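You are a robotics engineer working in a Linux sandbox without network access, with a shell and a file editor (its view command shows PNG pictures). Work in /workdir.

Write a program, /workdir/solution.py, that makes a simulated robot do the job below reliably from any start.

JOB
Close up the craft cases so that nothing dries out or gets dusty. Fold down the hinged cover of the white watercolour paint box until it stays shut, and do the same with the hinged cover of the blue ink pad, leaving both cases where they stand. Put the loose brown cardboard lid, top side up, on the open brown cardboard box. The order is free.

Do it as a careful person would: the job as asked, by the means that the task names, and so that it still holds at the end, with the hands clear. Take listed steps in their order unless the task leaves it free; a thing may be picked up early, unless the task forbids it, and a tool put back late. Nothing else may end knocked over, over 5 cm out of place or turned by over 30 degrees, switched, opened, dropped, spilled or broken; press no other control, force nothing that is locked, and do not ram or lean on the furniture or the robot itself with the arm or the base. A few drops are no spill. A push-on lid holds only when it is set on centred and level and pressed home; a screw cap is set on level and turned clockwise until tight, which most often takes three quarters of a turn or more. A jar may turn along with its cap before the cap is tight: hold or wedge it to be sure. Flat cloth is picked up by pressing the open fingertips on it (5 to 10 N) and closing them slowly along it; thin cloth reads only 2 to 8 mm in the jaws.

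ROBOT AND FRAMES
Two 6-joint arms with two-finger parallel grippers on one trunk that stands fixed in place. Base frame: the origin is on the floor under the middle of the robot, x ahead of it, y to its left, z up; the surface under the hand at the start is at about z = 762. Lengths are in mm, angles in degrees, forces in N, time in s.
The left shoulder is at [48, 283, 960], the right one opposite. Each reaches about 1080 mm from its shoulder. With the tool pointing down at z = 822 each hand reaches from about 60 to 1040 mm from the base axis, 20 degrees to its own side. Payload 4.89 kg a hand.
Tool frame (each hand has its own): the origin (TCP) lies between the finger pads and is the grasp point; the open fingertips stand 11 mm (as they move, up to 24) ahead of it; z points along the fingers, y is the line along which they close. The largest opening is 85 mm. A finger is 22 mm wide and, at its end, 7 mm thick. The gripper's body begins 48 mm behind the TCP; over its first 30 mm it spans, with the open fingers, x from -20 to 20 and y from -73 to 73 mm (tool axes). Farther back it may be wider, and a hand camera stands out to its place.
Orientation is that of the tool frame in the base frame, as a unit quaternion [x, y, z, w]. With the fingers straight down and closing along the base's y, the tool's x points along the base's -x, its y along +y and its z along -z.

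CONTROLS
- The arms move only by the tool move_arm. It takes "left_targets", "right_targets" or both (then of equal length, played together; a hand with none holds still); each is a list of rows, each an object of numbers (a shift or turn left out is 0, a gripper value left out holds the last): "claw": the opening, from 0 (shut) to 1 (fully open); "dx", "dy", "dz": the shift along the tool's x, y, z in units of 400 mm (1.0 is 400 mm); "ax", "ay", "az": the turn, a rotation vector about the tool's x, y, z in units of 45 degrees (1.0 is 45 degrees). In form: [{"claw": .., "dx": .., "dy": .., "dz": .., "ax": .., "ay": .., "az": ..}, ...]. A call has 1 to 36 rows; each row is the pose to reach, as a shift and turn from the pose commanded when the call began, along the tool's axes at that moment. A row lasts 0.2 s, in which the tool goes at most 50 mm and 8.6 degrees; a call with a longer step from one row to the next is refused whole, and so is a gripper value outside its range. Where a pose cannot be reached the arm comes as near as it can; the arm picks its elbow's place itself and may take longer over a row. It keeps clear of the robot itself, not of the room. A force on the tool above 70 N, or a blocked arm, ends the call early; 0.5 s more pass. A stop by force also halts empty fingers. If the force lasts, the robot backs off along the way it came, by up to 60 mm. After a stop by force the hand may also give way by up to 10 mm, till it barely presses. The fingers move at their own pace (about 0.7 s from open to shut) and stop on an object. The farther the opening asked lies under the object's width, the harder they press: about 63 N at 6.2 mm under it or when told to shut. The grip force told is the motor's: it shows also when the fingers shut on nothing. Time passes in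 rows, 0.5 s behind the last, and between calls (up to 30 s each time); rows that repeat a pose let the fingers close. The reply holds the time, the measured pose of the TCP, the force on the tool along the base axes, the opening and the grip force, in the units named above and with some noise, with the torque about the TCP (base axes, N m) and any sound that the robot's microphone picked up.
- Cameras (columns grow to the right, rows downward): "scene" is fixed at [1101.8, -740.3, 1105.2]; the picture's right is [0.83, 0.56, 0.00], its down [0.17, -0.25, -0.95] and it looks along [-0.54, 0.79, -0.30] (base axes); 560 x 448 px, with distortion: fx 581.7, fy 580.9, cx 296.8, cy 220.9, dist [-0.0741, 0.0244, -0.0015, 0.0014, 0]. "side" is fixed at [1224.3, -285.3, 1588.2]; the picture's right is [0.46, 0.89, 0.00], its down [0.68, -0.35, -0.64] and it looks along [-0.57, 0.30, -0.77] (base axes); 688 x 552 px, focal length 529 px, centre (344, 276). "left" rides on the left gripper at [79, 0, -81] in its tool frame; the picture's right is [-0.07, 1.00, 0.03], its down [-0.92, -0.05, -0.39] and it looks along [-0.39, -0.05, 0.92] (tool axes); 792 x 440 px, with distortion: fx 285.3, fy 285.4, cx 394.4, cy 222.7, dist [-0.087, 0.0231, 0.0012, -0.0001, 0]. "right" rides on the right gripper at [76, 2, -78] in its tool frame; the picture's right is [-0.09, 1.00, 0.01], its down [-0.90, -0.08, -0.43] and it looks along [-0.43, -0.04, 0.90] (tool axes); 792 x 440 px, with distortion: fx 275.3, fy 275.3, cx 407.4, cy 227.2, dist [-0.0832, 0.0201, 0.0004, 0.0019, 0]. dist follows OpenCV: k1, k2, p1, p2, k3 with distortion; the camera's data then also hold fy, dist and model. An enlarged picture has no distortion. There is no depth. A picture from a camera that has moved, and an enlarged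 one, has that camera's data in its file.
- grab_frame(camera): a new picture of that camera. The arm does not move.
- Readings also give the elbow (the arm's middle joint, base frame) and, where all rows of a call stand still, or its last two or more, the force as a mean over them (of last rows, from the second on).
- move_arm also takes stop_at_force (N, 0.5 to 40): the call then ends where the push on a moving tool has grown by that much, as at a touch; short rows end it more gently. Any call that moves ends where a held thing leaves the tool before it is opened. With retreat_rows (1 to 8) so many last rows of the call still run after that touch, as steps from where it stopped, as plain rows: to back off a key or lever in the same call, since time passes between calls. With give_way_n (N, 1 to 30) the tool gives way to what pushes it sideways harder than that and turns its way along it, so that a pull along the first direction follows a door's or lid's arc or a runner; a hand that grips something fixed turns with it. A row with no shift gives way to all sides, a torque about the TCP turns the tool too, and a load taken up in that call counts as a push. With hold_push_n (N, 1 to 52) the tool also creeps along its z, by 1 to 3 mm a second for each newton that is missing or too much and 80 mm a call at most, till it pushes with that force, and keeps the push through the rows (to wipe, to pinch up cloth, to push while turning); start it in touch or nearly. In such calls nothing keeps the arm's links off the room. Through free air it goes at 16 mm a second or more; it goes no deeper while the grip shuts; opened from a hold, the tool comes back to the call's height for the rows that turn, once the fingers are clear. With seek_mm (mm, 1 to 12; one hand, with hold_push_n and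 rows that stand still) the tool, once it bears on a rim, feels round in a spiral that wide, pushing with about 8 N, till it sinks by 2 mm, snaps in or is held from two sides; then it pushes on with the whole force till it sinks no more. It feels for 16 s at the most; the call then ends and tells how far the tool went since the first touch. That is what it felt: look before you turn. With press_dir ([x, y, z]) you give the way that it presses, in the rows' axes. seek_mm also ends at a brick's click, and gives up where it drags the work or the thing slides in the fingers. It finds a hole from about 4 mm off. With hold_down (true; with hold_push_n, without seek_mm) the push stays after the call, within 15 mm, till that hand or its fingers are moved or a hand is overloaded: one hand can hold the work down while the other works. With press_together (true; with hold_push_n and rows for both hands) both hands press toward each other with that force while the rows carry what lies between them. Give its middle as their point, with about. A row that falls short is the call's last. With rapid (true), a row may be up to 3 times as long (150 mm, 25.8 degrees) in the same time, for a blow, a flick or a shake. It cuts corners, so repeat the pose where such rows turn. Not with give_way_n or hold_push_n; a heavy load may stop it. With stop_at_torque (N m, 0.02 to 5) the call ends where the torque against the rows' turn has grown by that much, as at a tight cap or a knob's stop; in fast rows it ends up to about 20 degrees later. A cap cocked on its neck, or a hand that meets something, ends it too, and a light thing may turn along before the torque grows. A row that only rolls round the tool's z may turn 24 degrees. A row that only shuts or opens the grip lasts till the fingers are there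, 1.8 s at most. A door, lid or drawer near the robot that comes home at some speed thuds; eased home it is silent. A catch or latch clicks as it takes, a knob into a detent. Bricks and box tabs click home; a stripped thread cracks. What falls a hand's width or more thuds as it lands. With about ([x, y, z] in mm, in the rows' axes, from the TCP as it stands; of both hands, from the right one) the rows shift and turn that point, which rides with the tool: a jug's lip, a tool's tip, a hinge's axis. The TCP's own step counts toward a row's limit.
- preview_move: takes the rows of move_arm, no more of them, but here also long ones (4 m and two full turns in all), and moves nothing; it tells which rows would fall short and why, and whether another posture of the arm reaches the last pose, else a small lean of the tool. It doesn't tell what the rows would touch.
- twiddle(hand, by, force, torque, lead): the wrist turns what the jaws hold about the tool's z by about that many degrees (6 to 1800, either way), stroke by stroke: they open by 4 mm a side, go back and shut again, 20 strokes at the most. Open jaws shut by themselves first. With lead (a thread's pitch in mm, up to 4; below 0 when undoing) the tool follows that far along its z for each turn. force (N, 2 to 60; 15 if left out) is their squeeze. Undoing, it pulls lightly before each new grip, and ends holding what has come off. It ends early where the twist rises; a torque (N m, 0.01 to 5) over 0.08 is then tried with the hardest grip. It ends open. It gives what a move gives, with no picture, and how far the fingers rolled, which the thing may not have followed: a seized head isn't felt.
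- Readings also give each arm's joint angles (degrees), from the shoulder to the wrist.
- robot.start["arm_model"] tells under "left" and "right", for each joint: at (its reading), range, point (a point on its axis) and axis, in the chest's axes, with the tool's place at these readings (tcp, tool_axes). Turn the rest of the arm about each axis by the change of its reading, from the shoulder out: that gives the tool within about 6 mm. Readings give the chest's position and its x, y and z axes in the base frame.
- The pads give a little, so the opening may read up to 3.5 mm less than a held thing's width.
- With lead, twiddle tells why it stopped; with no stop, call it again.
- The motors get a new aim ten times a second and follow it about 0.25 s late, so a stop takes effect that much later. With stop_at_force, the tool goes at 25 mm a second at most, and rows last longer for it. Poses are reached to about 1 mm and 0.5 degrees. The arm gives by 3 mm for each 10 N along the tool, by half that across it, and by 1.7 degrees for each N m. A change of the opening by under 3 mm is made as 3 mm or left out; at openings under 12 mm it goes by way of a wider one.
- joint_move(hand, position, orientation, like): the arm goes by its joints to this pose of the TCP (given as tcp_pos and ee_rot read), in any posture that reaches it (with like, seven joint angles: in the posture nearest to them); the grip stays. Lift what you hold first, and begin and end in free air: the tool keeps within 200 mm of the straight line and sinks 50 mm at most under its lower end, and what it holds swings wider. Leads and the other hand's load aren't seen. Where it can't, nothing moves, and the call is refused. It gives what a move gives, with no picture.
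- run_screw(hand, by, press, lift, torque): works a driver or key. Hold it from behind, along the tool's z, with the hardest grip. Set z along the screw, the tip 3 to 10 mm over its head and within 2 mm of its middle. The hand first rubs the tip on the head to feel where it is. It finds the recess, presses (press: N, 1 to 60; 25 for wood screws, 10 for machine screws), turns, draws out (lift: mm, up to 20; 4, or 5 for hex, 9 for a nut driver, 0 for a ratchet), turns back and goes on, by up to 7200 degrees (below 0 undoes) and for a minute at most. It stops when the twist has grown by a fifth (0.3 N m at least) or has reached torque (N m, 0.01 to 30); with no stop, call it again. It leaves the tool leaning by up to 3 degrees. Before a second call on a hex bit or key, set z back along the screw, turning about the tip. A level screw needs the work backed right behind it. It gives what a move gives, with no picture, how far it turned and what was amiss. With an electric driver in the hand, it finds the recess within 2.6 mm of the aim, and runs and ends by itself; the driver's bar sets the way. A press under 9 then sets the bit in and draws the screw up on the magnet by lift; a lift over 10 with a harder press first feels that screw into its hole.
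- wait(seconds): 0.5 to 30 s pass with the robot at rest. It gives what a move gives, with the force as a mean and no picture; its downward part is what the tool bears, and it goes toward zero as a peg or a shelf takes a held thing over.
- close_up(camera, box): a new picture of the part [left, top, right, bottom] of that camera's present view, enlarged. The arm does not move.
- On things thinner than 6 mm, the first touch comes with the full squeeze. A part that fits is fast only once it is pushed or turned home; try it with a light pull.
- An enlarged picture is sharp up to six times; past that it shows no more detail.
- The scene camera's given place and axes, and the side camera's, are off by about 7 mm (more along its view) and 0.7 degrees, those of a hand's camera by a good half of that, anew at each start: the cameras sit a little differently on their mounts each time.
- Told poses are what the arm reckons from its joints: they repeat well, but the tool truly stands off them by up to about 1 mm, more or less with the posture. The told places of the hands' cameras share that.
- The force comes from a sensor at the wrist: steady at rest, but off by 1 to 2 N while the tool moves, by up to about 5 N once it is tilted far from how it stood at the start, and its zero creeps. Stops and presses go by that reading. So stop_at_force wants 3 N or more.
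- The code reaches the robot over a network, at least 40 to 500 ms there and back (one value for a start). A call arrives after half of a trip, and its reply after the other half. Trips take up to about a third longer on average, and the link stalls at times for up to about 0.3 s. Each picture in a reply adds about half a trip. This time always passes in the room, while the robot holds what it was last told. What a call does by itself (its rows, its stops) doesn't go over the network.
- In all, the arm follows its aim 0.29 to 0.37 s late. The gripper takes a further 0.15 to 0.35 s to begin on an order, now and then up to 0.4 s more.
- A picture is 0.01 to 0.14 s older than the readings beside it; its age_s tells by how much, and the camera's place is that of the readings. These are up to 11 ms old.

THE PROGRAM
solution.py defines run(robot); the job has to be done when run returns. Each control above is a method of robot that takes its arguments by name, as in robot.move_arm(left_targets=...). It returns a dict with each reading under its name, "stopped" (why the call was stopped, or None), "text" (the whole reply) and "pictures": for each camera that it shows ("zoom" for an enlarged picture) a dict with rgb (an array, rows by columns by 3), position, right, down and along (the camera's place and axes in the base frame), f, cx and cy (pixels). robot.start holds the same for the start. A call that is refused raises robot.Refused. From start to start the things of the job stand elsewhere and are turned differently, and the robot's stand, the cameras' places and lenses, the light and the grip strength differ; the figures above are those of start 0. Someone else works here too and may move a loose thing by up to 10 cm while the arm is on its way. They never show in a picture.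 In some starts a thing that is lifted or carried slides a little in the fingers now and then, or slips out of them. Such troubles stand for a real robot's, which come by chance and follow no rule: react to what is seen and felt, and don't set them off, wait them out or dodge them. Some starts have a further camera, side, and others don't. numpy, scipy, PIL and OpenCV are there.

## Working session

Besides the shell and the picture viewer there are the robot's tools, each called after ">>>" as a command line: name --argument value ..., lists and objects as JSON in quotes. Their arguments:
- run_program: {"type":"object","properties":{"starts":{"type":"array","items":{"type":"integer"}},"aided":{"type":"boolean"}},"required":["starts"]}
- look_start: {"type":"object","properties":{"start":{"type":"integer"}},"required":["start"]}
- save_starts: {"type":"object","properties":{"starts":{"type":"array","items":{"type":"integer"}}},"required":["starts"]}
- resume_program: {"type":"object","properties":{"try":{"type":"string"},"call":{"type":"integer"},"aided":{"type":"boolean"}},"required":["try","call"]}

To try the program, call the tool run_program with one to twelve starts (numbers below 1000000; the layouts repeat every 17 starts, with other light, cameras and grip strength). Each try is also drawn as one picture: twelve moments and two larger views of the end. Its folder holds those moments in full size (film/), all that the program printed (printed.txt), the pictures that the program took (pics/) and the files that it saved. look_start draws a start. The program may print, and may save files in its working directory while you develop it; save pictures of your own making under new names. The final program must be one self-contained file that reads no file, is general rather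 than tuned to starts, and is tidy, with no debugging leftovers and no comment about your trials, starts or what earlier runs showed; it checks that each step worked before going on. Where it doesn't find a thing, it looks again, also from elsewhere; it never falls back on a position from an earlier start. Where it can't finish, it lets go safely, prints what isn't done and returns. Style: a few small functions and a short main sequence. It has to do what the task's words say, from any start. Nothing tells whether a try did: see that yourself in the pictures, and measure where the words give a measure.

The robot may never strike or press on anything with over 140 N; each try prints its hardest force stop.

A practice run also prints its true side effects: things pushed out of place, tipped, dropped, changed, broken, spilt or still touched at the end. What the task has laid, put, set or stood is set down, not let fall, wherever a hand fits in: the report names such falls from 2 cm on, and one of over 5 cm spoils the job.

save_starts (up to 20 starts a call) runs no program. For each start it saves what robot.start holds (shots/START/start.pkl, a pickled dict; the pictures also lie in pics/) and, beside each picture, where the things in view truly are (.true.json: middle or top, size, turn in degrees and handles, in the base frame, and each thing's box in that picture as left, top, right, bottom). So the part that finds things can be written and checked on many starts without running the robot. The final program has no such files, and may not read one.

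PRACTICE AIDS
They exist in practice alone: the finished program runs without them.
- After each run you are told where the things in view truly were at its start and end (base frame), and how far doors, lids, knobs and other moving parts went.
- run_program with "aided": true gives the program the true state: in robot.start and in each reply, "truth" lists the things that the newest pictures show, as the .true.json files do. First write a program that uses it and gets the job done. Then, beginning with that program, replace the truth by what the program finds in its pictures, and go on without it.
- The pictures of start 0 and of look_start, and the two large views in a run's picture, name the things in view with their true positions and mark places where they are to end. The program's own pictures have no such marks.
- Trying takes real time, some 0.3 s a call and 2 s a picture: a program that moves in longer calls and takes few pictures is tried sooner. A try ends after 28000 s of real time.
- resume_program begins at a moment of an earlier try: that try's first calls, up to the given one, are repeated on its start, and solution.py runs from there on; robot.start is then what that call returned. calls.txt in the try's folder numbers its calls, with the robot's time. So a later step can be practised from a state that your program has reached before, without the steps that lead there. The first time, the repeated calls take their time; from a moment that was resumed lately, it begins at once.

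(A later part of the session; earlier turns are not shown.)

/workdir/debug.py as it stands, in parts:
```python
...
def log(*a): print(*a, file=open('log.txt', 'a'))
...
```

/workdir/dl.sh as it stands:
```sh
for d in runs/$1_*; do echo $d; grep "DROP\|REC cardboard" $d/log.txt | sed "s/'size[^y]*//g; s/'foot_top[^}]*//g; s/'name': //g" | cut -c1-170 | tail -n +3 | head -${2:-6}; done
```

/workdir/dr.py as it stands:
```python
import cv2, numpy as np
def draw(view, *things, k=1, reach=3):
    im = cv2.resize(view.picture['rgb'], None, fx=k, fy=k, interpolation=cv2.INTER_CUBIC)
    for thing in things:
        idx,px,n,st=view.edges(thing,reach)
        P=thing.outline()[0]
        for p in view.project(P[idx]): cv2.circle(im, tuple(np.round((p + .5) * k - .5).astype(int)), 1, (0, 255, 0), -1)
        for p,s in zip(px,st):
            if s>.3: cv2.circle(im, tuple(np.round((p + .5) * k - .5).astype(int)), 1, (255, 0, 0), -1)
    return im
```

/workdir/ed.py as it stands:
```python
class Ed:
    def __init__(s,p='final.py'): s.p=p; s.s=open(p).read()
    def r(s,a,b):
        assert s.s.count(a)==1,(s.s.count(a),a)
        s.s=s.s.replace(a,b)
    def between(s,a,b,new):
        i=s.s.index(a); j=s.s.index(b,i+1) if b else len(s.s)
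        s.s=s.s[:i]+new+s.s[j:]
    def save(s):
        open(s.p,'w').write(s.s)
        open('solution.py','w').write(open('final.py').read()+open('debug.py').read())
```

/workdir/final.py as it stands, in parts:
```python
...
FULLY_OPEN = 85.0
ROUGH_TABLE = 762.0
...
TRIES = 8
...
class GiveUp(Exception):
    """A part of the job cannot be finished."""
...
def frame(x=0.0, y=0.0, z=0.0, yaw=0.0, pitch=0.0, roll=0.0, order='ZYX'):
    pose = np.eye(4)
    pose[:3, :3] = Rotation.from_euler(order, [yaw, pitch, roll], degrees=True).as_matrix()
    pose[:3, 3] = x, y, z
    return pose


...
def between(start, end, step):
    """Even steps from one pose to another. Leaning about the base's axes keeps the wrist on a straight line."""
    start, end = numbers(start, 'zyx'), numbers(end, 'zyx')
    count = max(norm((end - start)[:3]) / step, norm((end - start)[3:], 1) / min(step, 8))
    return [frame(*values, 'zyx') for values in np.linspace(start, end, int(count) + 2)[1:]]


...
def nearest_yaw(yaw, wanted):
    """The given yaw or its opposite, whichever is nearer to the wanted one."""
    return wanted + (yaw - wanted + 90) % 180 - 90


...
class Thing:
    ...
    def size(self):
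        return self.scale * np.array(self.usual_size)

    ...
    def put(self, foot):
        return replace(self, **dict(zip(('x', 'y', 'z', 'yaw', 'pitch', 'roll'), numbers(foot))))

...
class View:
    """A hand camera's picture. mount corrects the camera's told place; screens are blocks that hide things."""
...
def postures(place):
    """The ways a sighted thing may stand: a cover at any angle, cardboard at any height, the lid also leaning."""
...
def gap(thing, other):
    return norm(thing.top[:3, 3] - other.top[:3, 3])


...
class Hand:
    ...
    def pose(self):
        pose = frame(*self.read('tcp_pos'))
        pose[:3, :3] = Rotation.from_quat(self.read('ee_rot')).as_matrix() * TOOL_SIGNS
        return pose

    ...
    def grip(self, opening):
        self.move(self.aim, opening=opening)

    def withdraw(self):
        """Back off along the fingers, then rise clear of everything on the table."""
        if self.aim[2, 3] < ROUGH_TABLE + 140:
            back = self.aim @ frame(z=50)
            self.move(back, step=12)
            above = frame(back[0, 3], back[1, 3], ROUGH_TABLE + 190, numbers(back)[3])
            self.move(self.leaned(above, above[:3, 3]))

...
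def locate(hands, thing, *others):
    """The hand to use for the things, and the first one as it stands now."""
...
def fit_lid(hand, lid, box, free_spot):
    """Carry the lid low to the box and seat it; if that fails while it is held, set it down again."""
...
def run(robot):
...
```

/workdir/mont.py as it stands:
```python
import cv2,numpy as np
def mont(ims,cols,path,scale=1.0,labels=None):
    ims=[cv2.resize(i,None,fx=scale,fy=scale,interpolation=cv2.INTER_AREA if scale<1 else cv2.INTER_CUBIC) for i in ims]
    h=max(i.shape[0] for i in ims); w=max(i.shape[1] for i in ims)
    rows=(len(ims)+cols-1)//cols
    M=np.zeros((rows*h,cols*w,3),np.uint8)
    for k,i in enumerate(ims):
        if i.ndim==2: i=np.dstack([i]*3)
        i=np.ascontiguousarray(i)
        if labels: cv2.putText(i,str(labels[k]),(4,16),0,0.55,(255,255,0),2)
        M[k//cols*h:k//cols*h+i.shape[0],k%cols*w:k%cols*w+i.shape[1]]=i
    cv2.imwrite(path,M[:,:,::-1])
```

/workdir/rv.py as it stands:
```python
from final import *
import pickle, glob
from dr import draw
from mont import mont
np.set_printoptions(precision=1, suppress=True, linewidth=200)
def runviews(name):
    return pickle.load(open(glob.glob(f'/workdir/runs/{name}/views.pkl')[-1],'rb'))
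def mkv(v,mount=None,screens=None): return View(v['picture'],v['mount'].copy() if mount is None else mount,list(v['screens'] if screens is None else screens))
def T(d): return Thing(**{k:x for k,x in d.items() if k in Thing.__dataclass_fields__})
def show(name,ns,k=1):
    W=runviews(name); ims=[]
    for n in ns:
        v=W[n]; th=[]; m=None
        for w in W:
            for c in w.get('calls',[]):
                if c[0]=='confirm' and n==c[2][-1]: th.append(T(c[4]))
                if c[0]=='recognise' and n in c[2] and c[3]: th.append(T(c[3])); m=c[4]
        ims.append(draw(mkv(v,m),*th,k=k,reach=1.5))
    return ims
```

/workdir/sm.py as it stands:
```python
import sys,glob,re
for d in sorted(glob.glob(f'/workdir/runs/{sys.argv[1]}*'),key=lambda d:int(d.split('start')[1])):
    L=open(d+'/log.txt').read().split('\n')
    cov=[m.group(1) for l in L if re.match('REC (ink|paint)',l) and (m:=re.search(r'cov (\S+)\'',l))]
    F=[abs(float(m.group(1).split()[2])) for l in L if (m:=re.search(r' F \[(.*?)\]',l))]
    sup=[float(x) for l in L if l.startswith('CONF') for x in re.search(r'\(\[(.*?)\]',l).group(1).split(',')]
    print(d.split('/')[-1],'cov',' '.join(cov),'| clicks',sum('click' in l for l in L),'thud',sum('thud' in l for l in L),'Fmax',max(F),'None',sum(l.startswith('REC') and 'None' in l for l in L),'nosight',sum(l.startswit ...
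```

>>> run_program --starts '[9,14,13]' --aided true

```text
start 9: the program ran to its end; ended at 314 s after 152 calls; force stops 0; side effects: none; picture: runs/033_start9/film.png
truly, at the start (base frame, mm): gift box lid middle [733.0, 422.0, 768.0], turned 2.0 degrees; gift box middle [804.0, 106.0, 780.0], turned -16.0 degrees; ink pad lid middle [775.0, -387.0, 803.0], turned to 100.2 degrees (shut 0.0, open 180.0); paint box lid middle [792.0, -138.0, 800.0], turned to 100.5 degrees (shut 0.0, open 180.0); ink pad middle [729.0, -383.0, 767.0], turned -94.0 degrees; paper circle middle [870.0, -545.0, 760.0], its own corners [[852.0, -524.0, 760.0], [849.0, -562.0, 760.0], [887.0, -565.0, 760.0], [890.0, -527.0, 760.0]], 100% lying open; glue cap middle [941.0, -470.0, 834.0], turned -94.0 degrees; glue stick middle [941.0, -470.0, 803.0], turned -94.0 degrees; paper slip middle [850.0, -664.0, 760.0], its own corners [[814.0, -611.0, 760.0], [813.0, -716.0, 760.0], [887.0, -717.0, 760.0], [888.0, -612.0, 760.0]], 100% lying open; glue stick knob middle [941.0, -470.0, 766.0], turned to -0.0 degrees (shut 0.0, open 360.0); paint box middle [748.0, -134.0, 766.0], turned -94.0 degrees
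truly, at the end (base frame, mm): gift box lid middle [804.0, 98.0, 796.0], turned -17.0 degrees; gift box middle [804.0, 98.0, 780.0], turned -17.0 degrees; ink pad lid middle [775.0, -387.0, 803.0], turned to 100.2 degrees (shut 0.0, open 180.0); paint box lid middle [792.0, -138.0, 800.0], turned to 100.5 degrees (shut 0.0, open 180.0); ink pad middle [729.0, -383.0, 767.0], turned -94.0 degrees
truly, parts that move: ink pad lid turns from 0 (shut) to 180 (open) degrees: 100.2 at the start, 100.2 to 100.2 on the way, 100.2 at the end; paint box lid turns from 0 (shut) to 180 (open) degrees: 100.5 at the start, 100.5 to 100.5 on the way, 100.5 at the end; glue stick knob turns from 0 (shut) to 360 (open) degrees: -0 at the start, -0 to -0 on the way, -0 at the end; lamp head turns from -20 (shut) to 70 (open) degrees: 27.6 at the start, 27.6 to 27.6 on the way, 27.6 at the end; lamp switch turns from -12 (shut) to 12 (open) degrees: 12 at the start, 12 to 12 on the way, 12 at the end; peg's sprung half turns from 0 (shut) to 14 (open) degrees: -0 at the start, -0 to -0 on the way, -0 at the end; peg's sprung half turns from 0 (shut) to 14 (open) degrees: -0 at the start, -0 to -0 on the way, -0 at the end; peg's sprung half turns from 0 (shut) to 14 (open) degrees: -0 at the start, -0 to -0 on the way, -0 at the end
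Looking again: test drop.
Looking again: the hand met resistance, lost its hold or could not reach.
Looking again: the hand met resistance, lost its hold or could not reach.
Looking again: the lid lay too close to the box.

start 14: the program ran to its end; ended at 195 s after 105 calls; force stops 0; side effects: none; picture: runs/033_start14/film.png
truly, at the start (base frame, mm): gift box lid middle [640.0, 603.0, 763.0], turned -117.0 degrees; gift box middle [551.0, 238.0, 775.0], turned -166.0 degrees; ink pad lid middle [794.0, -195.0, 798.0], turned to 100.2 degrees (shut 0.0, open 180.0); paint box lid middle [770.0, 54.0, 793.0], turned to 100.2 degrees (shut 0.0, open 180.0); ink pad middle [748.0, -198.0, 762.0], turned -86.0 degrees; pen cap middle [827.0, 415.0, 761.0], turned -167.0 degrees; felt pen middle [814.0, 467.0, 761.0], turned -167.0 degrees; paint box middle [729.0, 51.0, 760.0], turned -86.0 degrees; peg's sprung half middle [931.0, 474.0, 767.0], turned to -0.0 degrees (shut 0.0, open 14.0); clothes peg middle [929.0, 480.0, 760.0], turned -75.0 degrees
truly, at the end (base frame, mm): gift box lid middle [557.0, 233.0, 791.0], turned -166.0 degrees; gift box middle [556.0, 233.0, 775.0], turned -167.0 degrees; ink pad lid middle [794.0, -195.0, 798.0], turned to 100.2 degrees (shut 0.0, open 180.0); paint box lid middle [770.0, 54.0, 793.0], turned to 100.2 degrees (shut 0.0, open 180.0); felt pen middle [814.0, 467.0, 761.0], turned -167.0 degrees
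truly, parts that move: ink pad lid turns from 0 (shut) to 180 (open) degrees: 100.2 at the start, 100.2 to 100.2 on the way, 100.2 at the end; paint box lid turns from 0 (shut) to 180 (open) degrees: 100.2 at the start, 100.2 to 100.2 on the way, 100.2 at the end; peg's sprung half turns from 0 (shut) to 14 (open) degrees: -0 at the start, -0 to -0 on the way, -0 at the end; lamp head turns from -20 (shut) to 70 (open) degrees: 27.6 at the start, 27.6 to 27.6 on the way, 27.6 at the end; lamp switch turns from -12 (shut) to 12 (open) degrees: 12 at the start, 12 to 12 on the way, 12 at the end; peg's sprung half turns from 0 (shut) to 14 (open) degrees: -0 at the start, -0 to -0 on the way, -0 at the end; peg's sprung half turns from 0 (shut) to 14 (open) degrees: -0 at the start, -0 to -0 on the way, -0 at the end
Looking again: test drop.

start 13: the program ran to its end; ended at 211 s after 103 calls; force stops 0; side effects: none; picture: runs/033_start13/film.png
truly, at the start (base frame, mm): gift box lid middle [749.0, 541.0, 761.0], turned -47.0 degrees; gift box middle [751.0, 304.0, 773.0], turned 52.0 degrees; ink pad lid middle [853.0, -276.0, 796.0], turned to 100.2 degrees (shut 0.0, open 180.0); paint box lid middle [844.0, -26.0, 792.0], turned to 100.2 degrees (shut 0.0, open 180.0); ink pad middle [806.0, -277.0, 760.0], turned -89.0 degrees; paint box middle [803.0, -27.0, 759.0], turned -89.0 degrees
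truly, at the end (base frame, mm): gift box lid middle [756.0, 301.0, 789.0], turned 51.0 degrees; gift box middle [756.0, 301.0, 773.0], turned 51.0 degrees; ink pad lid middle [853.0, -276.0, 796.0], turned to 100.2 degrees (shut 0.0, open 180.0); paint box lid middle [844.0, -26.0, 792.0], turned to 100.2 degrees (shut 0.0, open 180.0)
truly, parts that move: ink pad lid turns from 0 (shut) to 180 (open) degrees: 100.2 at the start, 100.2 to 100.2 on the way, 100.2 at the end; paint box lid turns from 0 (shut) to 180 (open) degrees: 100.2 at the start, 100.2 to 100.2 on the way, 100.2 at the end; lamp switch turns from -12 (shut) to 12 (open) degrees: 12 at the start, 12 to 12 on the way, 12 at the end; peg's sprung half turns from 0 (shut) to 14 (open) degrees: -0 at the start, -0 to -0 on the way, -0 at the end; peg's sprung half turns from 0 (shut) to 14 (open) degrees: -0 at the start, -0 to -0 on the way, -0 at the end; peg's sprung half turns from 0 (shut) to 14 (open) degrees: -0 at the start, -0 to -0 on the way, -0 at the end
Looking again: test drop.
```

```bash
cd /workdir && bash dl.sh $(ls runs | tail -1 | cut -c1-3) 8 | grep -v "ard box (" | cut -c1-130
```

```text
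runs/033_start13
DROP [{'gift box lid', 'centre': [688.0, 366.0, 761.0], yaw': 51.0, 'tilt': 0, }, {'gift box', 'centre': [754.0, 301.0, 773.0], ya
REC cardboard lid [14, 15, 16] ('ard lid (688.2,366.3,752.2) yaw -128.7 pr -0.2,-0.1 sc 1.009 cov 0.0', [0.89, 0.89, 0.91]) [ 2.5 
REC cardboard lid [24, 25, 26] ('ard lid (756.9,301.5,780.0) yaw -129.4 pr -0.1,-0.2 sc 1.006 cov 0.0', [0.89, 0.88, 0.9]) [ 2.6  
runs/033_start14
DROP [{'gift box lid', 'centre': [535.0, 324.0, 763.0], yaw': -166.0, 'tilt': 0, }, {'gift box', 'centre': [553.0, 233.0, 775.0], 
REC cardboard lid [14, 15, 16] ('ard lid (534.9,323.8,755.2) yaw 13.3 pr 0.2,-0.5 sc 1.001 cov 0.0', [0.86, 0.89, 0.87]) [ 3.   2.
REC cardboard lid [24, 25, 26] ('ard lid (557.1,232.9,782.4) yaw 13.3 pr -0.1,-0.1 sc 1.004 cov 0.0', [0.88, 0.87, 0.86]) [ 3.2  2
runs/033_start9
DROP [{'gift box lid', 'centre': [842.0, 186.0, 775.0], yaw': -16.0, 'tilt': 6, }, {'gift box', 'centre': [803.0, 102.0, 780.0], y
REC cardboard lid [14, 15, 16] ('ard lid (842.4,186.3,765.6) yaw -15.4 pr -5.8,1.7 sc 1.002 cov 0.0', [0.89, 0.88, 0.89]) [-3.1 -1
REC cardboard lid [17, 18, 19] ('ard lid (825.1,189.2,758.6) yaw -14.4 pr 0.2,0.1 sc 1.004 cov 0.0', [0.88, 0.89, 0.89]) [-2.9 -1.
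REC cardboard lid [23, 24, 25] ('ard lid (824.7,189.3,759.7) yaw -14.5 pr 0.1,-0.0 sc 1.007 cov 0.0', [0.88, 0.88, 0.89]) [-2.6 -1
REC cardboard lid [29, 30, 31] ('ard lid (755.2,208.5,760.1) yaw -14.5 pr 0.1,-0.3 sc 1.004 cov 0.0', [0.88, 0.88, 0.89]) [-2.7 -1
```

```bash
cd /workdir; sed -n '/DROP/,$p' runs/033_start9/log.txt | grep -v " o 8[0-2]\.\| o 7[6-9]\.\| o 85.0" | head -34 | cut -c1-190; python - <<'E'
from rv import *
mont(show('033_start9',[14,17,23,29]),2,'v/a.png',0.8)
E
```

```text
DROP [{'name': 'gift box lid', 'centre': [842.0, 186.0, 775.0], 'size': [108.0, 78.0, 16.0], 'yaw': -16.0, 'tilt': 6, 'foot_top_z': [760.0, 790.0]}, {'name': 'gift box', 'centre': [803.0, 10
   mv l 105.5 [842.1 186.8 833.9 -15.5   0.    0. ] err [-0.1  0.4  0.2] F [ 0.3  0.1 -0.1] o None 85.3 0.0   
   mv l 106.8 [842.1 186.6 952.5 -15.5   0.    0. ] err [-0.1  0.2  0.5] F [ 0.2 -0.1  0. ] o None 85.3 0.2   
SIGHT cardboard lid [14] [(840, 186, -15)]
REC cardboard lid [14, 15, 16] ('ard lid (842.4,186.3,765.6) yaw -15.4 pr -5.8,1.7 sc 1.002 cov 0.0', [0.89, 0.88, 0.89]) [-3.1 -1.4 -4.1 -0.1 -0.2  0.1] 3.6
   mv l 125.3 [901.9 167.5 863.5 -15.5  -5.8   1.7] err [-0.2  0.2  0.2] F [-0.5  0.1  0.1] o 30.0 30.4 0.1   
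   mv l 132.0 [864.4 179.4 800.3 -15.2  -5.7   1.6] err [51.8  0.1  1.3] F [-2.1  0.   3.7] o None 30.4 0.5 ): the force on the tool changed by as muc  
   mv l 135.4 [859.1 179.6 849.3 -15.1  -5.5   1.5] err [-0.2  0.2 -0.5] F [-0.1  0.2 -0.4] o None 85.3 0.1   
   mv l 136.9 [858.8 178.5 951.8 -14.9  -0.1   0. ] err [-0.1 -1.  -0.2] F [-0.1 -0.2 -0.3] o None 85.3 0.1   
SIGHT cardboard lid [17] [(825, 189, -15)]
REC cardboard lid [17, 18, 19] ('ard lid (825.1,189.2,758.6) yaw -14.4 pr 0.2,0.1 sc 1.004 cov 0.0', [0.88, 0.89, 0.89]) [-2.9 -1.4 -4.  -0.1 -0.3  0.1] 3.6
SIGHT cardboard box [20] [(802, 103, -15), (772, -59, 0)]
REC cardboard box [20, 21, 22] ('ard box (802.4,102.1,758.9) yaw -16.4 pr 0.0,0.0 sc 1.004 cov 0.0', [0.87, 0.87, 0.85]) [-2.9 -1.4 -4.  -0.1 -0.3  0.1] 2.0
   mv l 166.6 [895.5 170.2 849.6 -14.7   0.2  -0. ] err [ 0.4 -0.7  0.3] F [-0.3  0.  -0.3] o 30.0 29.6 0.1   
   mv l 170.5 [895.1 170.6 794.1 -14.6   0.1  -0.1] err [79.4 -0.5  4.8] F [ 0.1 -0.1 -0.5] o None 29.6 0.0 ): the force on the tool changed by as muc  
   mv l 174.0 [895.  170.4 844.5 -14.6   0.1  -0.1] err [-0.1 -0.3  0.4] F [-0.3  0.4 -0.9] o None 85.3 0.1   
   mv l 175.3 [894.8 171.3 952.5 -14.6   0.1  -0.1] err [-0.5  0.5  0.5] F [-0.2  0.1 -0.5] o None 85.3 0.0   
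SIGHT cardboard lid [23] [(825, 189, -15)]
REC cardboard lid [23, 24, 25] ('ard lid (824.7,189.3,759.7) yaw -14.5 pr 0.1,-0.0 sc 1.007 cov 0.0', [0.88, 0.88, 0.89]) [-2.6 -1.7 -2.  -0.1 -0.3  0.2] 3.5
SIGHT cardboard box [26] [(802, 102, -15), (770, -64, 0)]
REC cardboard box [26, 27, 28] ('ard box (802.4,102.1,759.7) yaw -16.4 pr 0.0,0.0 sc 1.007 cov 0.0', [0.85, 0.86, 0.89]) [-2.6 -1.7 -2.  -0.1 -0.3  0.2] 2.1
   mv l 204.9 [895.  170.4 850.9 -14.7   0.1   0.1] err [ 0.2 -0.7  0.3] F [-0.1  0.3  0. ] o 30.0 29.9 0.0   
   mv l 212.8 [818.6 191.3 791.  -14.6   0.    0.1] err [0.1 0.4 0.3] F [ 0.4  0.1 -0.3] o None 29.9 0.1   
   mv l 216.4 [818.9 191.3 840.6 -14.6   0.    0.1] err [ 0.3  0.3 -0.3] F [-0.1  0.3 -0.5] o None 85.3 0.1   
   mv l 217.7 [818.8 190.6 952.7 -14.6   0.    0.1] err [ 0.3 -0.4  0.7] F [-0.1  0.5 -0.6] o None 85.3 0.0   
SIGHT cardboard lid [29] [(757, 207, -15)]
REC cardboard lid [29, 30, 31] ('ard lid (755.2,208.5,760.1) yaw -14.5 pr 0.1,-0.3 sc 1.004 cov 0.0', [0.88, 0.88, 0.89]) [-2.7 -1.8 -2.2 -0.1 -0.3  0.2] 3.7
SIGHT cardboard box [32] [(802, 102, -15), (770, -64, -10)]
REC cardboard box [32, 33, 34] ('ard box (801.8,100.7,760.3) yaw -16.1 pr 0.0,0.0 sc 1.004 cov 0.0', [0.88, 0.86, 0.9]) [-2.7 -1.8 -2.2 -0.1 -0.3  0.2] 2.1
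CONF 35 ard lid (755.7,208.6,760.4) yaw -14.5 pr 0.1,-0.3 sc 1.006 cov 0.0 ([0.89], [60]) d [ 0.5  0.2  0.4 -0.   0.   0. ]
   mv l 250.9 [755.6 208.5 799.  -14.3   0.1  -0.2] err [-0.1 -0.3  0.5] F [-0.6  0.3  0.1] o None 85.3 0.1   
CONF 36 ard lid (755.7,208.8,760.6) yaw -14.5 pr 0.1,-0.3 sc 1.005 cov 0.0 ([0.88, 0.89], [60, 60]) d [-0.   0.2  0.2 -0.   0.   0. ]
   mv l 252.8 [755.7 208.6 778.1 -14.3   0.1  -0.2] err [-0.  -0.3 -0.6] F [-0.2  0.3  0.3] o None 85.3 0.0   
CONF 37 ard lid (755.3,209.0,761.6) yaw -14.5 pr 0.1,-0.3 sc 0.997 cov 0.0 ([0.89, 0.87, 0.89], [60, 60, 48]) d [-0.4  0.1  0.9  0.  -0.  -0. ]
```

View /workdir/v/a.png

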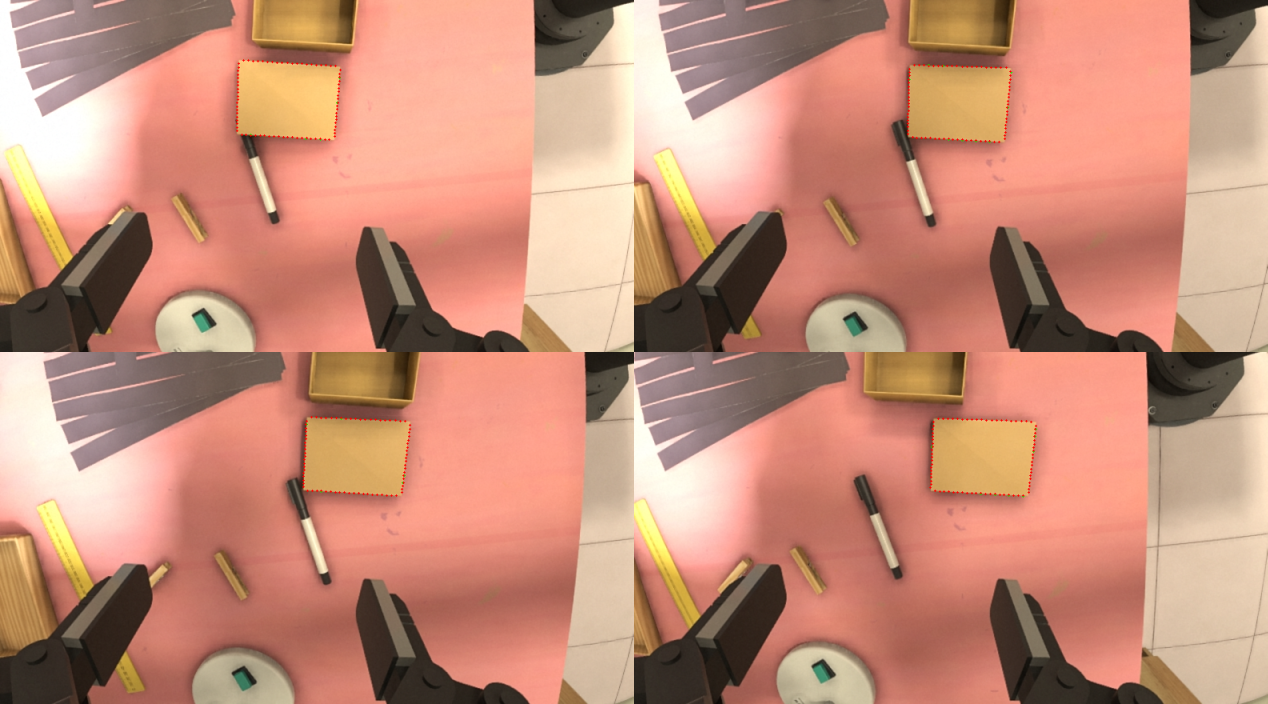

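```bash
cd /workdir && awk 'length>120{print FILENAME": "FNR": "$0}' final.py; wc -l final.py; sed -n '/^def refine/,/^def evidence/p;/^def make_room/,$p' final.py
```

```text
final.py: 165:         """For each usable outline point: its index, the best edge pixel within reach mm, the normal and the strength."""
final.py: 265:         yield best[peak], replace(thing, x=plane[peak][0], y=plane[peak][1], yaw=nearest_yaw(best_yaw[peak], thing.yaw), pitch=0.0, roll=0.0)
final.py: 428:         return View(picture, self.mount, [(self.pose @ frame(y=y, z=-ahead), np.array(half)) for y, ahead, half in parts])
final.py: 562:     """Narrow the grip until the fingers just hold the lid, and tell its width. The gripper only takes steps of over 3 mm."""
682 final.py
def refine(guess, views, reach, mount):
    """Fit a rough guess to pictures from several sides. All but the thin-rimmed box also calibrate the camera."""
    views[0].mount[:] = mount
    spread = {'x': 15, 'y': 15, 'z': 10, 'yaw': 5}
    if guess.hollow:
        return fit(fit(guess, views, reach, **spread)[0], views, 6, **spread)
    guess, _ = fit(guess, views, reach, calibrate=True, scale=0.04, **spread)
    spread.update({'cover': 10} if guess.hinged else {'pitch': 8, 'roll': 8})
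    return fit(guess, views, 0.4 * reach, calibrate=True, scale=0.04, **spread)


def postures(place):
    """The ways a sighted thing may stand: a cover at any angle, cardboard at any height, the lid also leaning."""
    if place.hinged:
        ways = (0, 2), (0, 50), (0, 75), (0, 100), (0, 125), (0, 180), (180, 100), (180, 180)
        return [replace(place, yaw=place.yaw + turn, cover=cover, all_edges=True) for turn, cover in ways]
    level = [replace(place, z=place.z + rise) for rise in range(-20, 41, 6)]
    leans = [] if place.hollow else [(22, 0), (-22, 0), (0, 32), (0, -32)]
    return level + [replace(place, z=ROUGH_TABLE + 22, pitch=pitch, roll=roll) for pitch, roll in leans]


def recognise(place, views):
    """The best supported fit of a thing sighted in the first picture, or None."""
    guesses = postures(place)
    if not place.hinged:
        eye, ray = views[0].picture['position'], place.top[:3, 3] - views[0].picture['position']
        guesses = [guess.put(frame(*eye + ray * (guess.top[2, 3] - eye[2]) / ray[2] - guess.top[:3, 3]) @ guess.foot)
                   for guess in guesses]
    mount = views[0].mount.copy()
    best, _ = max((refine(guess, views, reach, mount) for guess in guesses for reach in (25, 10)), key=evidence)
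    found, support = refine(replace(best, all_edges=best.cover > 20), views, 10, mount)
    if all(map(is_supported, support)) and abs(found.scale - 1) < 0.12:
        return found
    views[0].mount[:] = mount
    return None


def evidence(fitted):
def make_room(hand, lid, box):
    """Where no finger fits between the lid and the box, push the lid past the box, to the middle of the arm's range."""
    x, y, z = carry(inv(lid.top), box.outline()[0]).T
    beside = x[(abs(y) < FULLY_OPEN / 2 + 13) & (z > 15)]
    if np.any(abs(beside) < 16):
        way = np.copysign(1, carry(inv(lid.top), hand.shoulder + [650, 0, 0])[0])
        behind = lid.foot @ frame(x=-way * (lid.size[0] / 2 + 18), z=31)
        hand.go(behind @ frame(z=60), opening=30)
        hand.ease(behind, behind @ frame(x=way * (max(way * beside) + 35)))
        raise Setback('the lid lay too close to the box')


def pick_lid(hand, lid):
    """Take the lid by its long sides; gives the lid as it is then held."""
    hand.go(lid.top @ frame(z=70), opening=FULLY_OPEN)
    views = [hand.look()]
    for height in (22, 2):
        lid = confirm(lid, *views, z=3, scale=0.02)
        hand.ease(lid.top @ frame(z=height), force=3)
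        views.append(hand.look())
    lid = confirm(lid, *views, z=3, scale=0.02)
    x, y, z, yaw, _, _ = numbers(inv(hand.pose) @ lid.foot)
    if abs(y) > 4 or abs(yaw) > 6:
        raise Setback('the lid is not between the fingers')
    scale = squeeze_lightly(hand, lid.size[1]) / lid.usual_size[1]
    return replace(lid, all_edges=True, scale=scale).put(hand.pose @ frame(x, 0, z))


def find_in_hand(lid, view):
    """The held lid as the picture shows it; it may have slid or tipped between the fingers."""
    spread = {'first_reach': 3, 'z': 3, 'pitch': 5, 'roll': 1}
    fits = [fit(lid.put(lid.foot @ frame(x, 0, z, pitch=pitch)), [view], x=3, y=3, yaw=2, **spread)
            for x, z, pitch in product(range(-12, 13, 4), (0, -4), (0, -8, 8))]
    return confirm(max(fits, key=evidence)[0], view, **spread)


def seat_lid(hand, lid, box, in_hand):
    """Hook one corner of the lid over the box, draw it snug, then level the lid and lower it."""
    corner = frame(-lid.size[0] / 2 + 3, lid.size[1] / 2 - 3)

    def held(tilt, out, height):
        return box.top @ corner @ frame(-out, out, height, 0, -5.5 * tilt, -7.5 * tilt) @ inv(corner) @ inv(in_hand)

    hand.go(held(1, 4, 5), step=8)
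    hand.ease(held(1, 4, -6), step=3, force=3)
    hand.ease(held(1, -3, -6), held(1, -2, -6), held(0, -2, -6), step=2)
    hand.move(held(0, -2, 2.5 - lid.size[2]), step=1.5, stop_at_force=3)


def put_back(hand, box, spot, in_hand):
    """Lift the held lid off the box and set it down on the table."""
    lifted = frame(z=box.top[2, 3] + 10 - (hand.aim @ in_hand)[2, 3]) @ hand.aim
    down = frame(spot.x, spot.y, spot.z, nearest_yaw(spot.yaw, 0)) @ inv(in_hand)
    if hand.move(lifted, step=10) and hand.move(frame(z=box.size[2] + 7) @ down, step=25):
        hand.move(down, step=4, stop_at_force=3)


def fit_lid(hand, lid, box, free_spot):
    """Carry the lid low to the box and seat it; if that fails while it is held, set it down again."""
    lid = lid.put(lid.foot @ frame(yaw=nearest_yaw(lid.yaw, hand.bearing(lid.x, lid.y)) - lid.yaw))
    make_room(hand, lid, box)
    lid = pick_lid(hand, lid)
    in_hand = inv(hand.pose) @ lid.foot
    easy_yaw = 0.75 * hand.bearing(box.x, box.y) + 0.25 * lid.yaw
    box = replace(box, scale=lid.scale, yaw=nearest_yaw(box.yaw, easy_yaw))
    try:
        hand.go(frame(z=max(box.top[2, 3] + 7 - lid.z, 20)) @ hand.aim, step=10)
        hand.go(box.top @ frame(x=35, z=7) @ inv(in_hand), step=25)
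        view = hand.look()
        held = find_in_hand(lid.put(hand.pose @ in_hand), view)
        view.screens += held.blocks()
        seat_lid(hand, held, confirm(box, view, z=3), inv(hand.pose) @ held.foot)
    except Setback:
        if 'left the tool' not in str(hand.reply['stopped']):
            put_back(hand, box, free_spot, in_hand)
        raise


def cap_box(hands, lid, box):
    free_spot = lid
    for attempt in range(TRIES + 1):
        hand, lid = locate(hands, lid, box)
        x, y, z, _, pitch, roll = numbers(inv(box.top) @ lid.foot)
        level = np.hypot(pitch, roll) < 3
        if level and np.hypot(x, y) < 120 and -1.2 < z / lid.size[2] < -0.45:
            return
        if attempt == TRIES:
            raise GiveUp('the lid does not sit on the box')
        if level and lid.z < box.z + 15:
            free_spot = lid
            hand, box = locate(hands, replace(box, scale=lid.scale), lid)
        try:
            fit_lid(hand, lid, box, free_spot)
        except Setback as setback:
            print(f'Looking again: {setback}.')
        lid = replace(lid, x=hand.pose[0, 3], y=hand.pose[1, 3], z=box.z + 15)
        hand.grip(FULLY_OPEN)
        hand.withdraw()


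def run(robot):
    hands = [Hand(robot, 'left'), Hand(robot, 'right')]
    views = survey(hands, LOOKOUTS)
    for task, things in ((shut_case, [INK_PAD]), (shut_case, [PAINT_BOX]), (cap_box, [LID, BOX])):
        try:
            task(hands, *[(sightings(thing, views) or [thing])[0] for thing in things])
        except (GiveUp, robot.Refused) as reason:
            print(f'Not done: the {things[-1].name} is not closed ({reason}).')
    for hand in hands:
        hand.park()
```

```bash
cd /workdir && cat > e9.py <<'E'
from ed import Ed
e=Ed()
e.r('"""For each usable outline point: its index, the best edge pixel within reach mm, the normal and the strength."""',
    '"""For each usable outline point: its index, the best edge pixel within reach mm, its normal and strength."""')
e.r("""        yield best[peak], replace(thing, x=plane[peak][0], y=plane[peak][1], yaw=nearest_yaw(best_yaw[peak], thing.yaw), pitch=0.0, roll=0.0)
""","""        yield best[peak], thing.put(frame(*plane[peak][:2], thing.z, nearest_yaw(best_yaw[peak], thing.yaw)))
""")
e.r("""        return View(picture, self.mount, [(self.pose @ frame(y=y, z=-ahead), np.array(half)) for y, ahead, half in parts])
""","""        gripper = [(self.pose @ frame(y=y, z=-ahead), np.array(half)) for y, ahead, half in parts]
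        return View(picture, self.mount, gripper)
""")
e.r('''    """Narrow the grip until the fingers just hold the lid, and tell its width. The gripper only takes steps of over 3 mm."""
''','''    """Narrow the grip until the fingers just hold the lid, and tell its width."""
''')
e.r("        hand.grip(opening + 3.2)\n","        hand.grip(opening + 3.2)  # the gripper only takes steps of over 3 mm\n")
e.between("def postures(","    mount = views[0].mount.copy()",'''def postures(place, eye):
    """The ways a thing sighted from eye may stand: a cover at any angle, cardboard at any height or leaning."""
    if place.hinged:
        ways = (0, 2), (0, 50), (0, 75), (0, 100), (0, 125), (0, 180), (180, 100), (180, 180)
        return [replace(place, yaw=place.yaw + turn, cover=cover, all_edges=True) for turn, cover in ways]
    ways = [(rise, 0, 0) for rise in range(-20, 41, 6)]
    if not place.hollow:
        ways += [(ROUGH_TABLE + 20 - place.z, *lean) for lean in ((22, 0), (-22, 0), (0, 32), (0, -32))]
    top = place.top[:3, 3]
    ray = (top - eye) / (top - eye)[2]
    return [place.put(frame(*(top + rise * ray), place.yaw, pitch, roll) @ frame(z=-place.size[2]))
            for rise, pitch, roll in ways]


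def recognise(place, views):
    """The best supported fit of a thing sighted in the first picture, or None."""
    guesses = postures(place, views[0].picture['position'])
''')
e.between("def cap_box(","def run(",'''def is_level(lid):
    return np.hypot(lid.pitch, lid.roll) < 3


def is_seated(lid, box):
    """Whether the lid is level with its rim down over the box, which may have been shifted meanwhile."""
    sunk = (box.top[2, 3] - lid.z) / lid.size[2]
    return is_level(lid) and 0.45 < sunk < 1.2 and gap(lid, box) < 120 and lid.scale > 0.94 * box.scale


def cap_box(hands, lid, box):
    free_spot = lid
    for attempt in range(TRIES + 1):
        hand, lid = locate(hands, lid, box)
        if is_seated(lid, box):
            return
        if attempt == TRIES:
            raise GiveUp('the lid does not sit on the box')
        if is_level(lid) and lid.z < box.z + 15:
            free_spot = lid
            hand, box = locate(hands, replace(box, scale=lid.scale), lid)
        try:
            fit_lid(hand, lid, box, free_spot)
        except Setback as setback:
            print(f'Looking again: {setback}.')
        finally:
            hand.grip(FULLY_OPEN)
        lid = replace(lid, x=hand.pose[0, 3], y=hand.pose[1, 3], z=box.z + 15)
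        hand.withdraw()


''')
e.save()
E
python e9.py; awk 'length>120{print FILENAME": "FNR": "$0}' final.py; OMP_NUM_THREADS=1 python dry.py 0 6
cat > res.py <<'E'
import sys,glob
print(glob.glob(f'runs/{sys.argv[1]}*')[0]); import os; print(os.listdir(glob.glob(f'runs/{sys.argv[1]}*')[0]))
E
```

```text
[ -34.  -13.   22.   85.   73. -100.] [ 45.  72. 135. 210. 116.  73.] 382.4461398005381 913.4262948364363
```

>>> run_program --starts '[1711,1714]'

```text
start 1711: the program ran to its end; ended at 307 s after 142 calls; force stops 0; side effects: none; picture: runs/034_start1711/film.png
truly, at the start (base frame, mm): gift box lid middle [690.0, 427.0, 773.0], turned 103.0 degrees; gift box middle [677.0, 197.0, 785.0], turned 57.0 degrees; ink pad lid middle [895.0, -242.0, 808.0], turned to 100.2 degrees (shut 0.0, open 180.0); paint box lid middle [865.0, 7.0, 805.0], turned to 100.5 degrees (shut 0.0, open 180.0); ink pad middle [848.0, -247.0, 772.0], turned -84.0 degrees; paint box middle [821.0, 2.0, 770.0], turned -84.0 degrees
truly, at the end (base frame, mm): gift box lid middle [675.0, 197.0, 801.0], turned 57.0 degrees; gift box middle [675.0, 197.0, 785.0], turned 57.0 degrees; ink pad lid middle [849.0, -246.0, 778.0], turned to -0.0 degrees (shut 0.0, open 180.0); paint box lid middle [821.0, 2.0, 778.0], turned to -0.0 degrees (shut 0.0, open 180.0)
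truly, parts that move: ink pad lid turns from 0 (shut) to 180 (open) degrees: 100.2 at the start, -0 to 100.9 on the way, -0 at the end; paint box lid turns from 0 (shut) to 180 (open) degrees: 100.5 at the start, -0 to 102.7 on the way, -0 at the end; lamp head turns from -20 (shut) to 70 (open) degrees: 27.6 at the start, 27.6 to 27.6 on the way, 27.6 at the end; glue stick knob turns from 0 (shut) to 360 (open) degrees: -0 at the start, -0 to -0 on the way, -0 at the end; peg's sprung half turns from 0 (shut) to 14 (open) degrees: -0 at the start, -0 to -0 on the way, -0 at the end; peg's sprung half turns from 0 (shut) to 14 (open) degrees: -0 at the start, -0 to -0 on the way, -0 at the end; lamp switch turns from -12 (shut) to 12 (open) degrees: 12 at the start, 12 to 12 on the way, 12 at the end; peg's sprung half turns from 0 (shut) to 14 (open) degrees: -0 at the start, -0 to -0 on the way, -0 at the end

start 1714: the program ran to its end; ended at 513 s after 229 calls; force stops 0; side effects: none; picture: runs/034_start1714/film.png
truly, at the start (base frame, mm): gift box lid middle [640.0, 603.0, 763.0], turned -117.0 degrees; gift box middle [551.0, 238.0, 775.0], turned -166.0 degrees; ink pad lid middle [794.0, -195.0, 798.0], turned to 100.2 degrees (shut 0.0, open 180.0); paint box lid middle [770.0, 54.0, 793.0], turned to 100.2 degrees (shut 0.0, open 180.0); ink pad middle [748.0, -198.0, 762.0], turned -86.0 degrees; felt pen middle [814.0, 467.0, 761.0], turned -167.0 degrees; pen cap middle [827.0, 415.0, 761.0], turned -167.0 degrees; glue cap middle [970.0, -252.0, 829.0], turned -86.0 degrees; paper circle middle [911.0, -336.0, 755.0], its own corners [[891.0, -319.0, 755.0], [894.0, -357.0, 755.0], [932.0, -354.0, 755.0], [929.0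, -316.0, 755.0]], 100% lying open; glue stick middle [970.0, -252.0, 798.0], turned -86.0 degrees; paper slip middle [910.0, -457.0, 755.0], its own corners [[866.0, -410.0, 755.0], [881.0, -514.0, 755.0], [955.0, -503.0, 755.0], [939.0, -400.0, 755.0]], 100% lying open; glue stick knob middle [970.0, -252.0, 761.0], turned to -0.0 degrees (shut 0.0, open 360.0); lamp head middle [923.0, 725.0, 1056.0], turned to 27.6 degrees (shut -20.0, open 70.0); peg's sprung half middle [931.0, 474.0, 767.0], turned to -0.0 degrees (shut 0.0, open 14.0); clothes peg middle [929.0, 480.0, 760.0], turned -75.0 degrees; paint box middle [729.0, 51.0, 760.0], turned -86.0 degrees
truly, at the end (base frame, mm): gift box lid middle [555.0, 238.0, 791.0], turned -166.0 degrees; gift box middle [555.0, 238.0, 775.0], turned -166.0 degrees; ink pad lid middle [750.0, -197.0, 768.0], turned to -0.0 degrees (shut 0.0, open 180.0); paint box lid middle [730.0, 50.0, 768.0], turned to -0.0 degrees (shut 0.0, open 180.0); felt pen middle [814.0, 467.0, 761.0], turned -167.0 degrees
truly, parts that move: ink pad lid turns from 0 (shut) to 180 (open) degrees: 100.2 at the start, -0 to 101.6 on the way, -0 at the end; paint box lid turns from 0 (shut) to 180 (open) degrees: 100.2 at the start, -0 to 100.9 on the way, -0 at the end; glue stick knob turns from 0 (shut) to 360 (open) degrees: -0 at the start, -0 to -0 on the way, -0 at the end; lamp head turns from -20 (shut) to 70 (open) degrees: 27.6 at the start, 27.6 to 27.6 on the way, 27.6 at the end; peg's sprung half turns from 0 (shut) to 14 (open) degrees: -0 at the start, -0 to -0 on the way, -0 at the end; lamp switch turns from -12 (shut) to 12 (open) degrees: 12 at the start, 12 to 12 on the way, 12 at the end; peg's sprung half turns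 from 0 (shut) to 14 (open) degrees: -0 at the start, -0 to -0 on the way, -0 at the end; peg's sprung half turns from 0 (shut) to 14 (open) degrees: -0 at the start, -0 to -0 on the way, -0 at the end
Looking again: the cardboard box is not where it was expected.
Looking again: the cardboard box is not where it was expected.
```

```bash
cd /workdir && python sm.py 034; grep "SIGHT card\|REC card\|CONF.*ard box" runs/034_start1714/log.txt | cut -c1-175; python - <<'E'
from rv import *
import re
ns=[int(l.split()[1]) for l in open('runs/034_start1714/log.txt') if re.match('CONF.*ard box',l)]
r=[eval(re.search(r'\[.*?\]',l).group(0)) for l in open('runs/034_start1714/log.txt') if l.startswith('REC cardboard box')][0]
mont(show('034_start1714',r+ns),2,'v/a.png',1)
E
```

```text
034_start1711 cov 101.8 4.2 -0.1 101.3 3.3 -0.4 | clicks 2 thud 0 Fmax 26.0 None 0 nosight 0 lidREC 2 reach 0 minsup [0.6, 0.66]
034_start1714 cov 101.7 4.1 -0.3 100.8 4.4 0.3 | clicks 2 thud 0 Fmax 18.4 None 0 nosight 0 lidREC 4 reach 0 minsup [0.57, 0.57]
SIGHT cardboard lid [0, 1, 2, 3, 4] [(641, 598, 65)]
SIGHT cardboard box [0, 1, 2, 3, 4] [(551, 250, 15), (708, 51, -90)]
SIGHT cardboard lid [27] [(641, 602, 65)]
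REC cardboard lid [27, 28, 29] ('ard lid (641.0,602.9,754.7) yaw 63.0 pr -0.6,0.2 sc 0.994 cov 0.0', [0.82, 0.73, 0.82]) [ 0.  -0.6  4.5  0.  -0.   0. ] 3.3
SIGHT cardboard box [30] [(553, 240, 15)]
REC cardboard box [30, 31, 32] ('ard box (552.3,238.1,755.1) yaw 14.0 pr 0.0,0.0 sc 0.994 cov 0.0', [0.61, 0.5, 0.71]) [ 0.  -0.6  4.5  0.  -0.   0. ] 1.7
CONF 36 ard box (552.3,238.1,753.2) yaw 14.0 pr 0.0,0.0 sc 1.000 cov 0.0 ([0.62], [13]) d [-0.  -0.  -1.8 -0.1  0.   0. ]
SIGHT cardboard lid [37] [(640, 603, 60)]
REC cardboard lid [37, 38, 39] ('ard lid (641.0,603.3,754.4) yaw 62.5 pr 0.0,-0.1 sc 0.994 cov 0.0', [0.82, 0.74, 0.81]) [-0.2 -0.6  3.5 -0.   0.   0. ] 3.3
SIGHT cardboard box [40] [(552, 238, 15)]
REC cardboard box [40, 41, 42] ('ard box (553.7,238.5,753.1) yaw 13.9 pr 0.0,0.0 sc 0.994 cov 0.0', [0.61, 0.63, 0.66]) [-0.2 -0.6  3.5 -0.   0.   0. ] 1.7
CONF 46 ard box (554.1,238.4,752.9) yaw 13.8 pr 0.0,0.0 sc 0.996 cov 0.0 ([0.73], [12]) d [ 0.4 -0.2 -0.2 -0.1  0.   0. ]
SIGHT cardboard lid [47] [(641, 602, 60)]
REC cardboard lid [47, 48, 49] ('ard lid (641.3,602.1,754.2) yaw 62.1 pr -0.2,-0.0 sc 0.994 cov 0.0', [0.83, 0.73, 0.81]) [-0.3 -0.6  3.7  0.   0.   0. ] 3.3
SIGHT cardboard box [50] [(554, 239, 15)]
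REC cardboard box [50, 51, 52] ('ard box (553.7,238.5,752.6) yaw 13.7 pr 0.0,0.0 sc 0.994 cov 0.0', [0.62, 0.63, 0.69]) [-0.3 -0.6  3.7  0.   0.   0. ] 1.7
CONF 56 ard box (553.7,239.4,750.6) yaw 13.9 pr 0.0,0.0 sc 0.999 cov 0.0 ([0.66], [16]) d [ 0.2  0.9 -2.   0.1  0.   0. ]
SIGHT cardboard lid [57] [(558, 236, 15)]
REC cardboard lid [57, 58, 59] ('ard lid (556.1,238.0,782.0) yaw 14.1 pr -0.7,-0.0 sc 0.995 cov 0.0', [0.84, 0.75, 0.77]) [-0.3 -0.6  4.3  0.  -0.   0.1] 3.3
```

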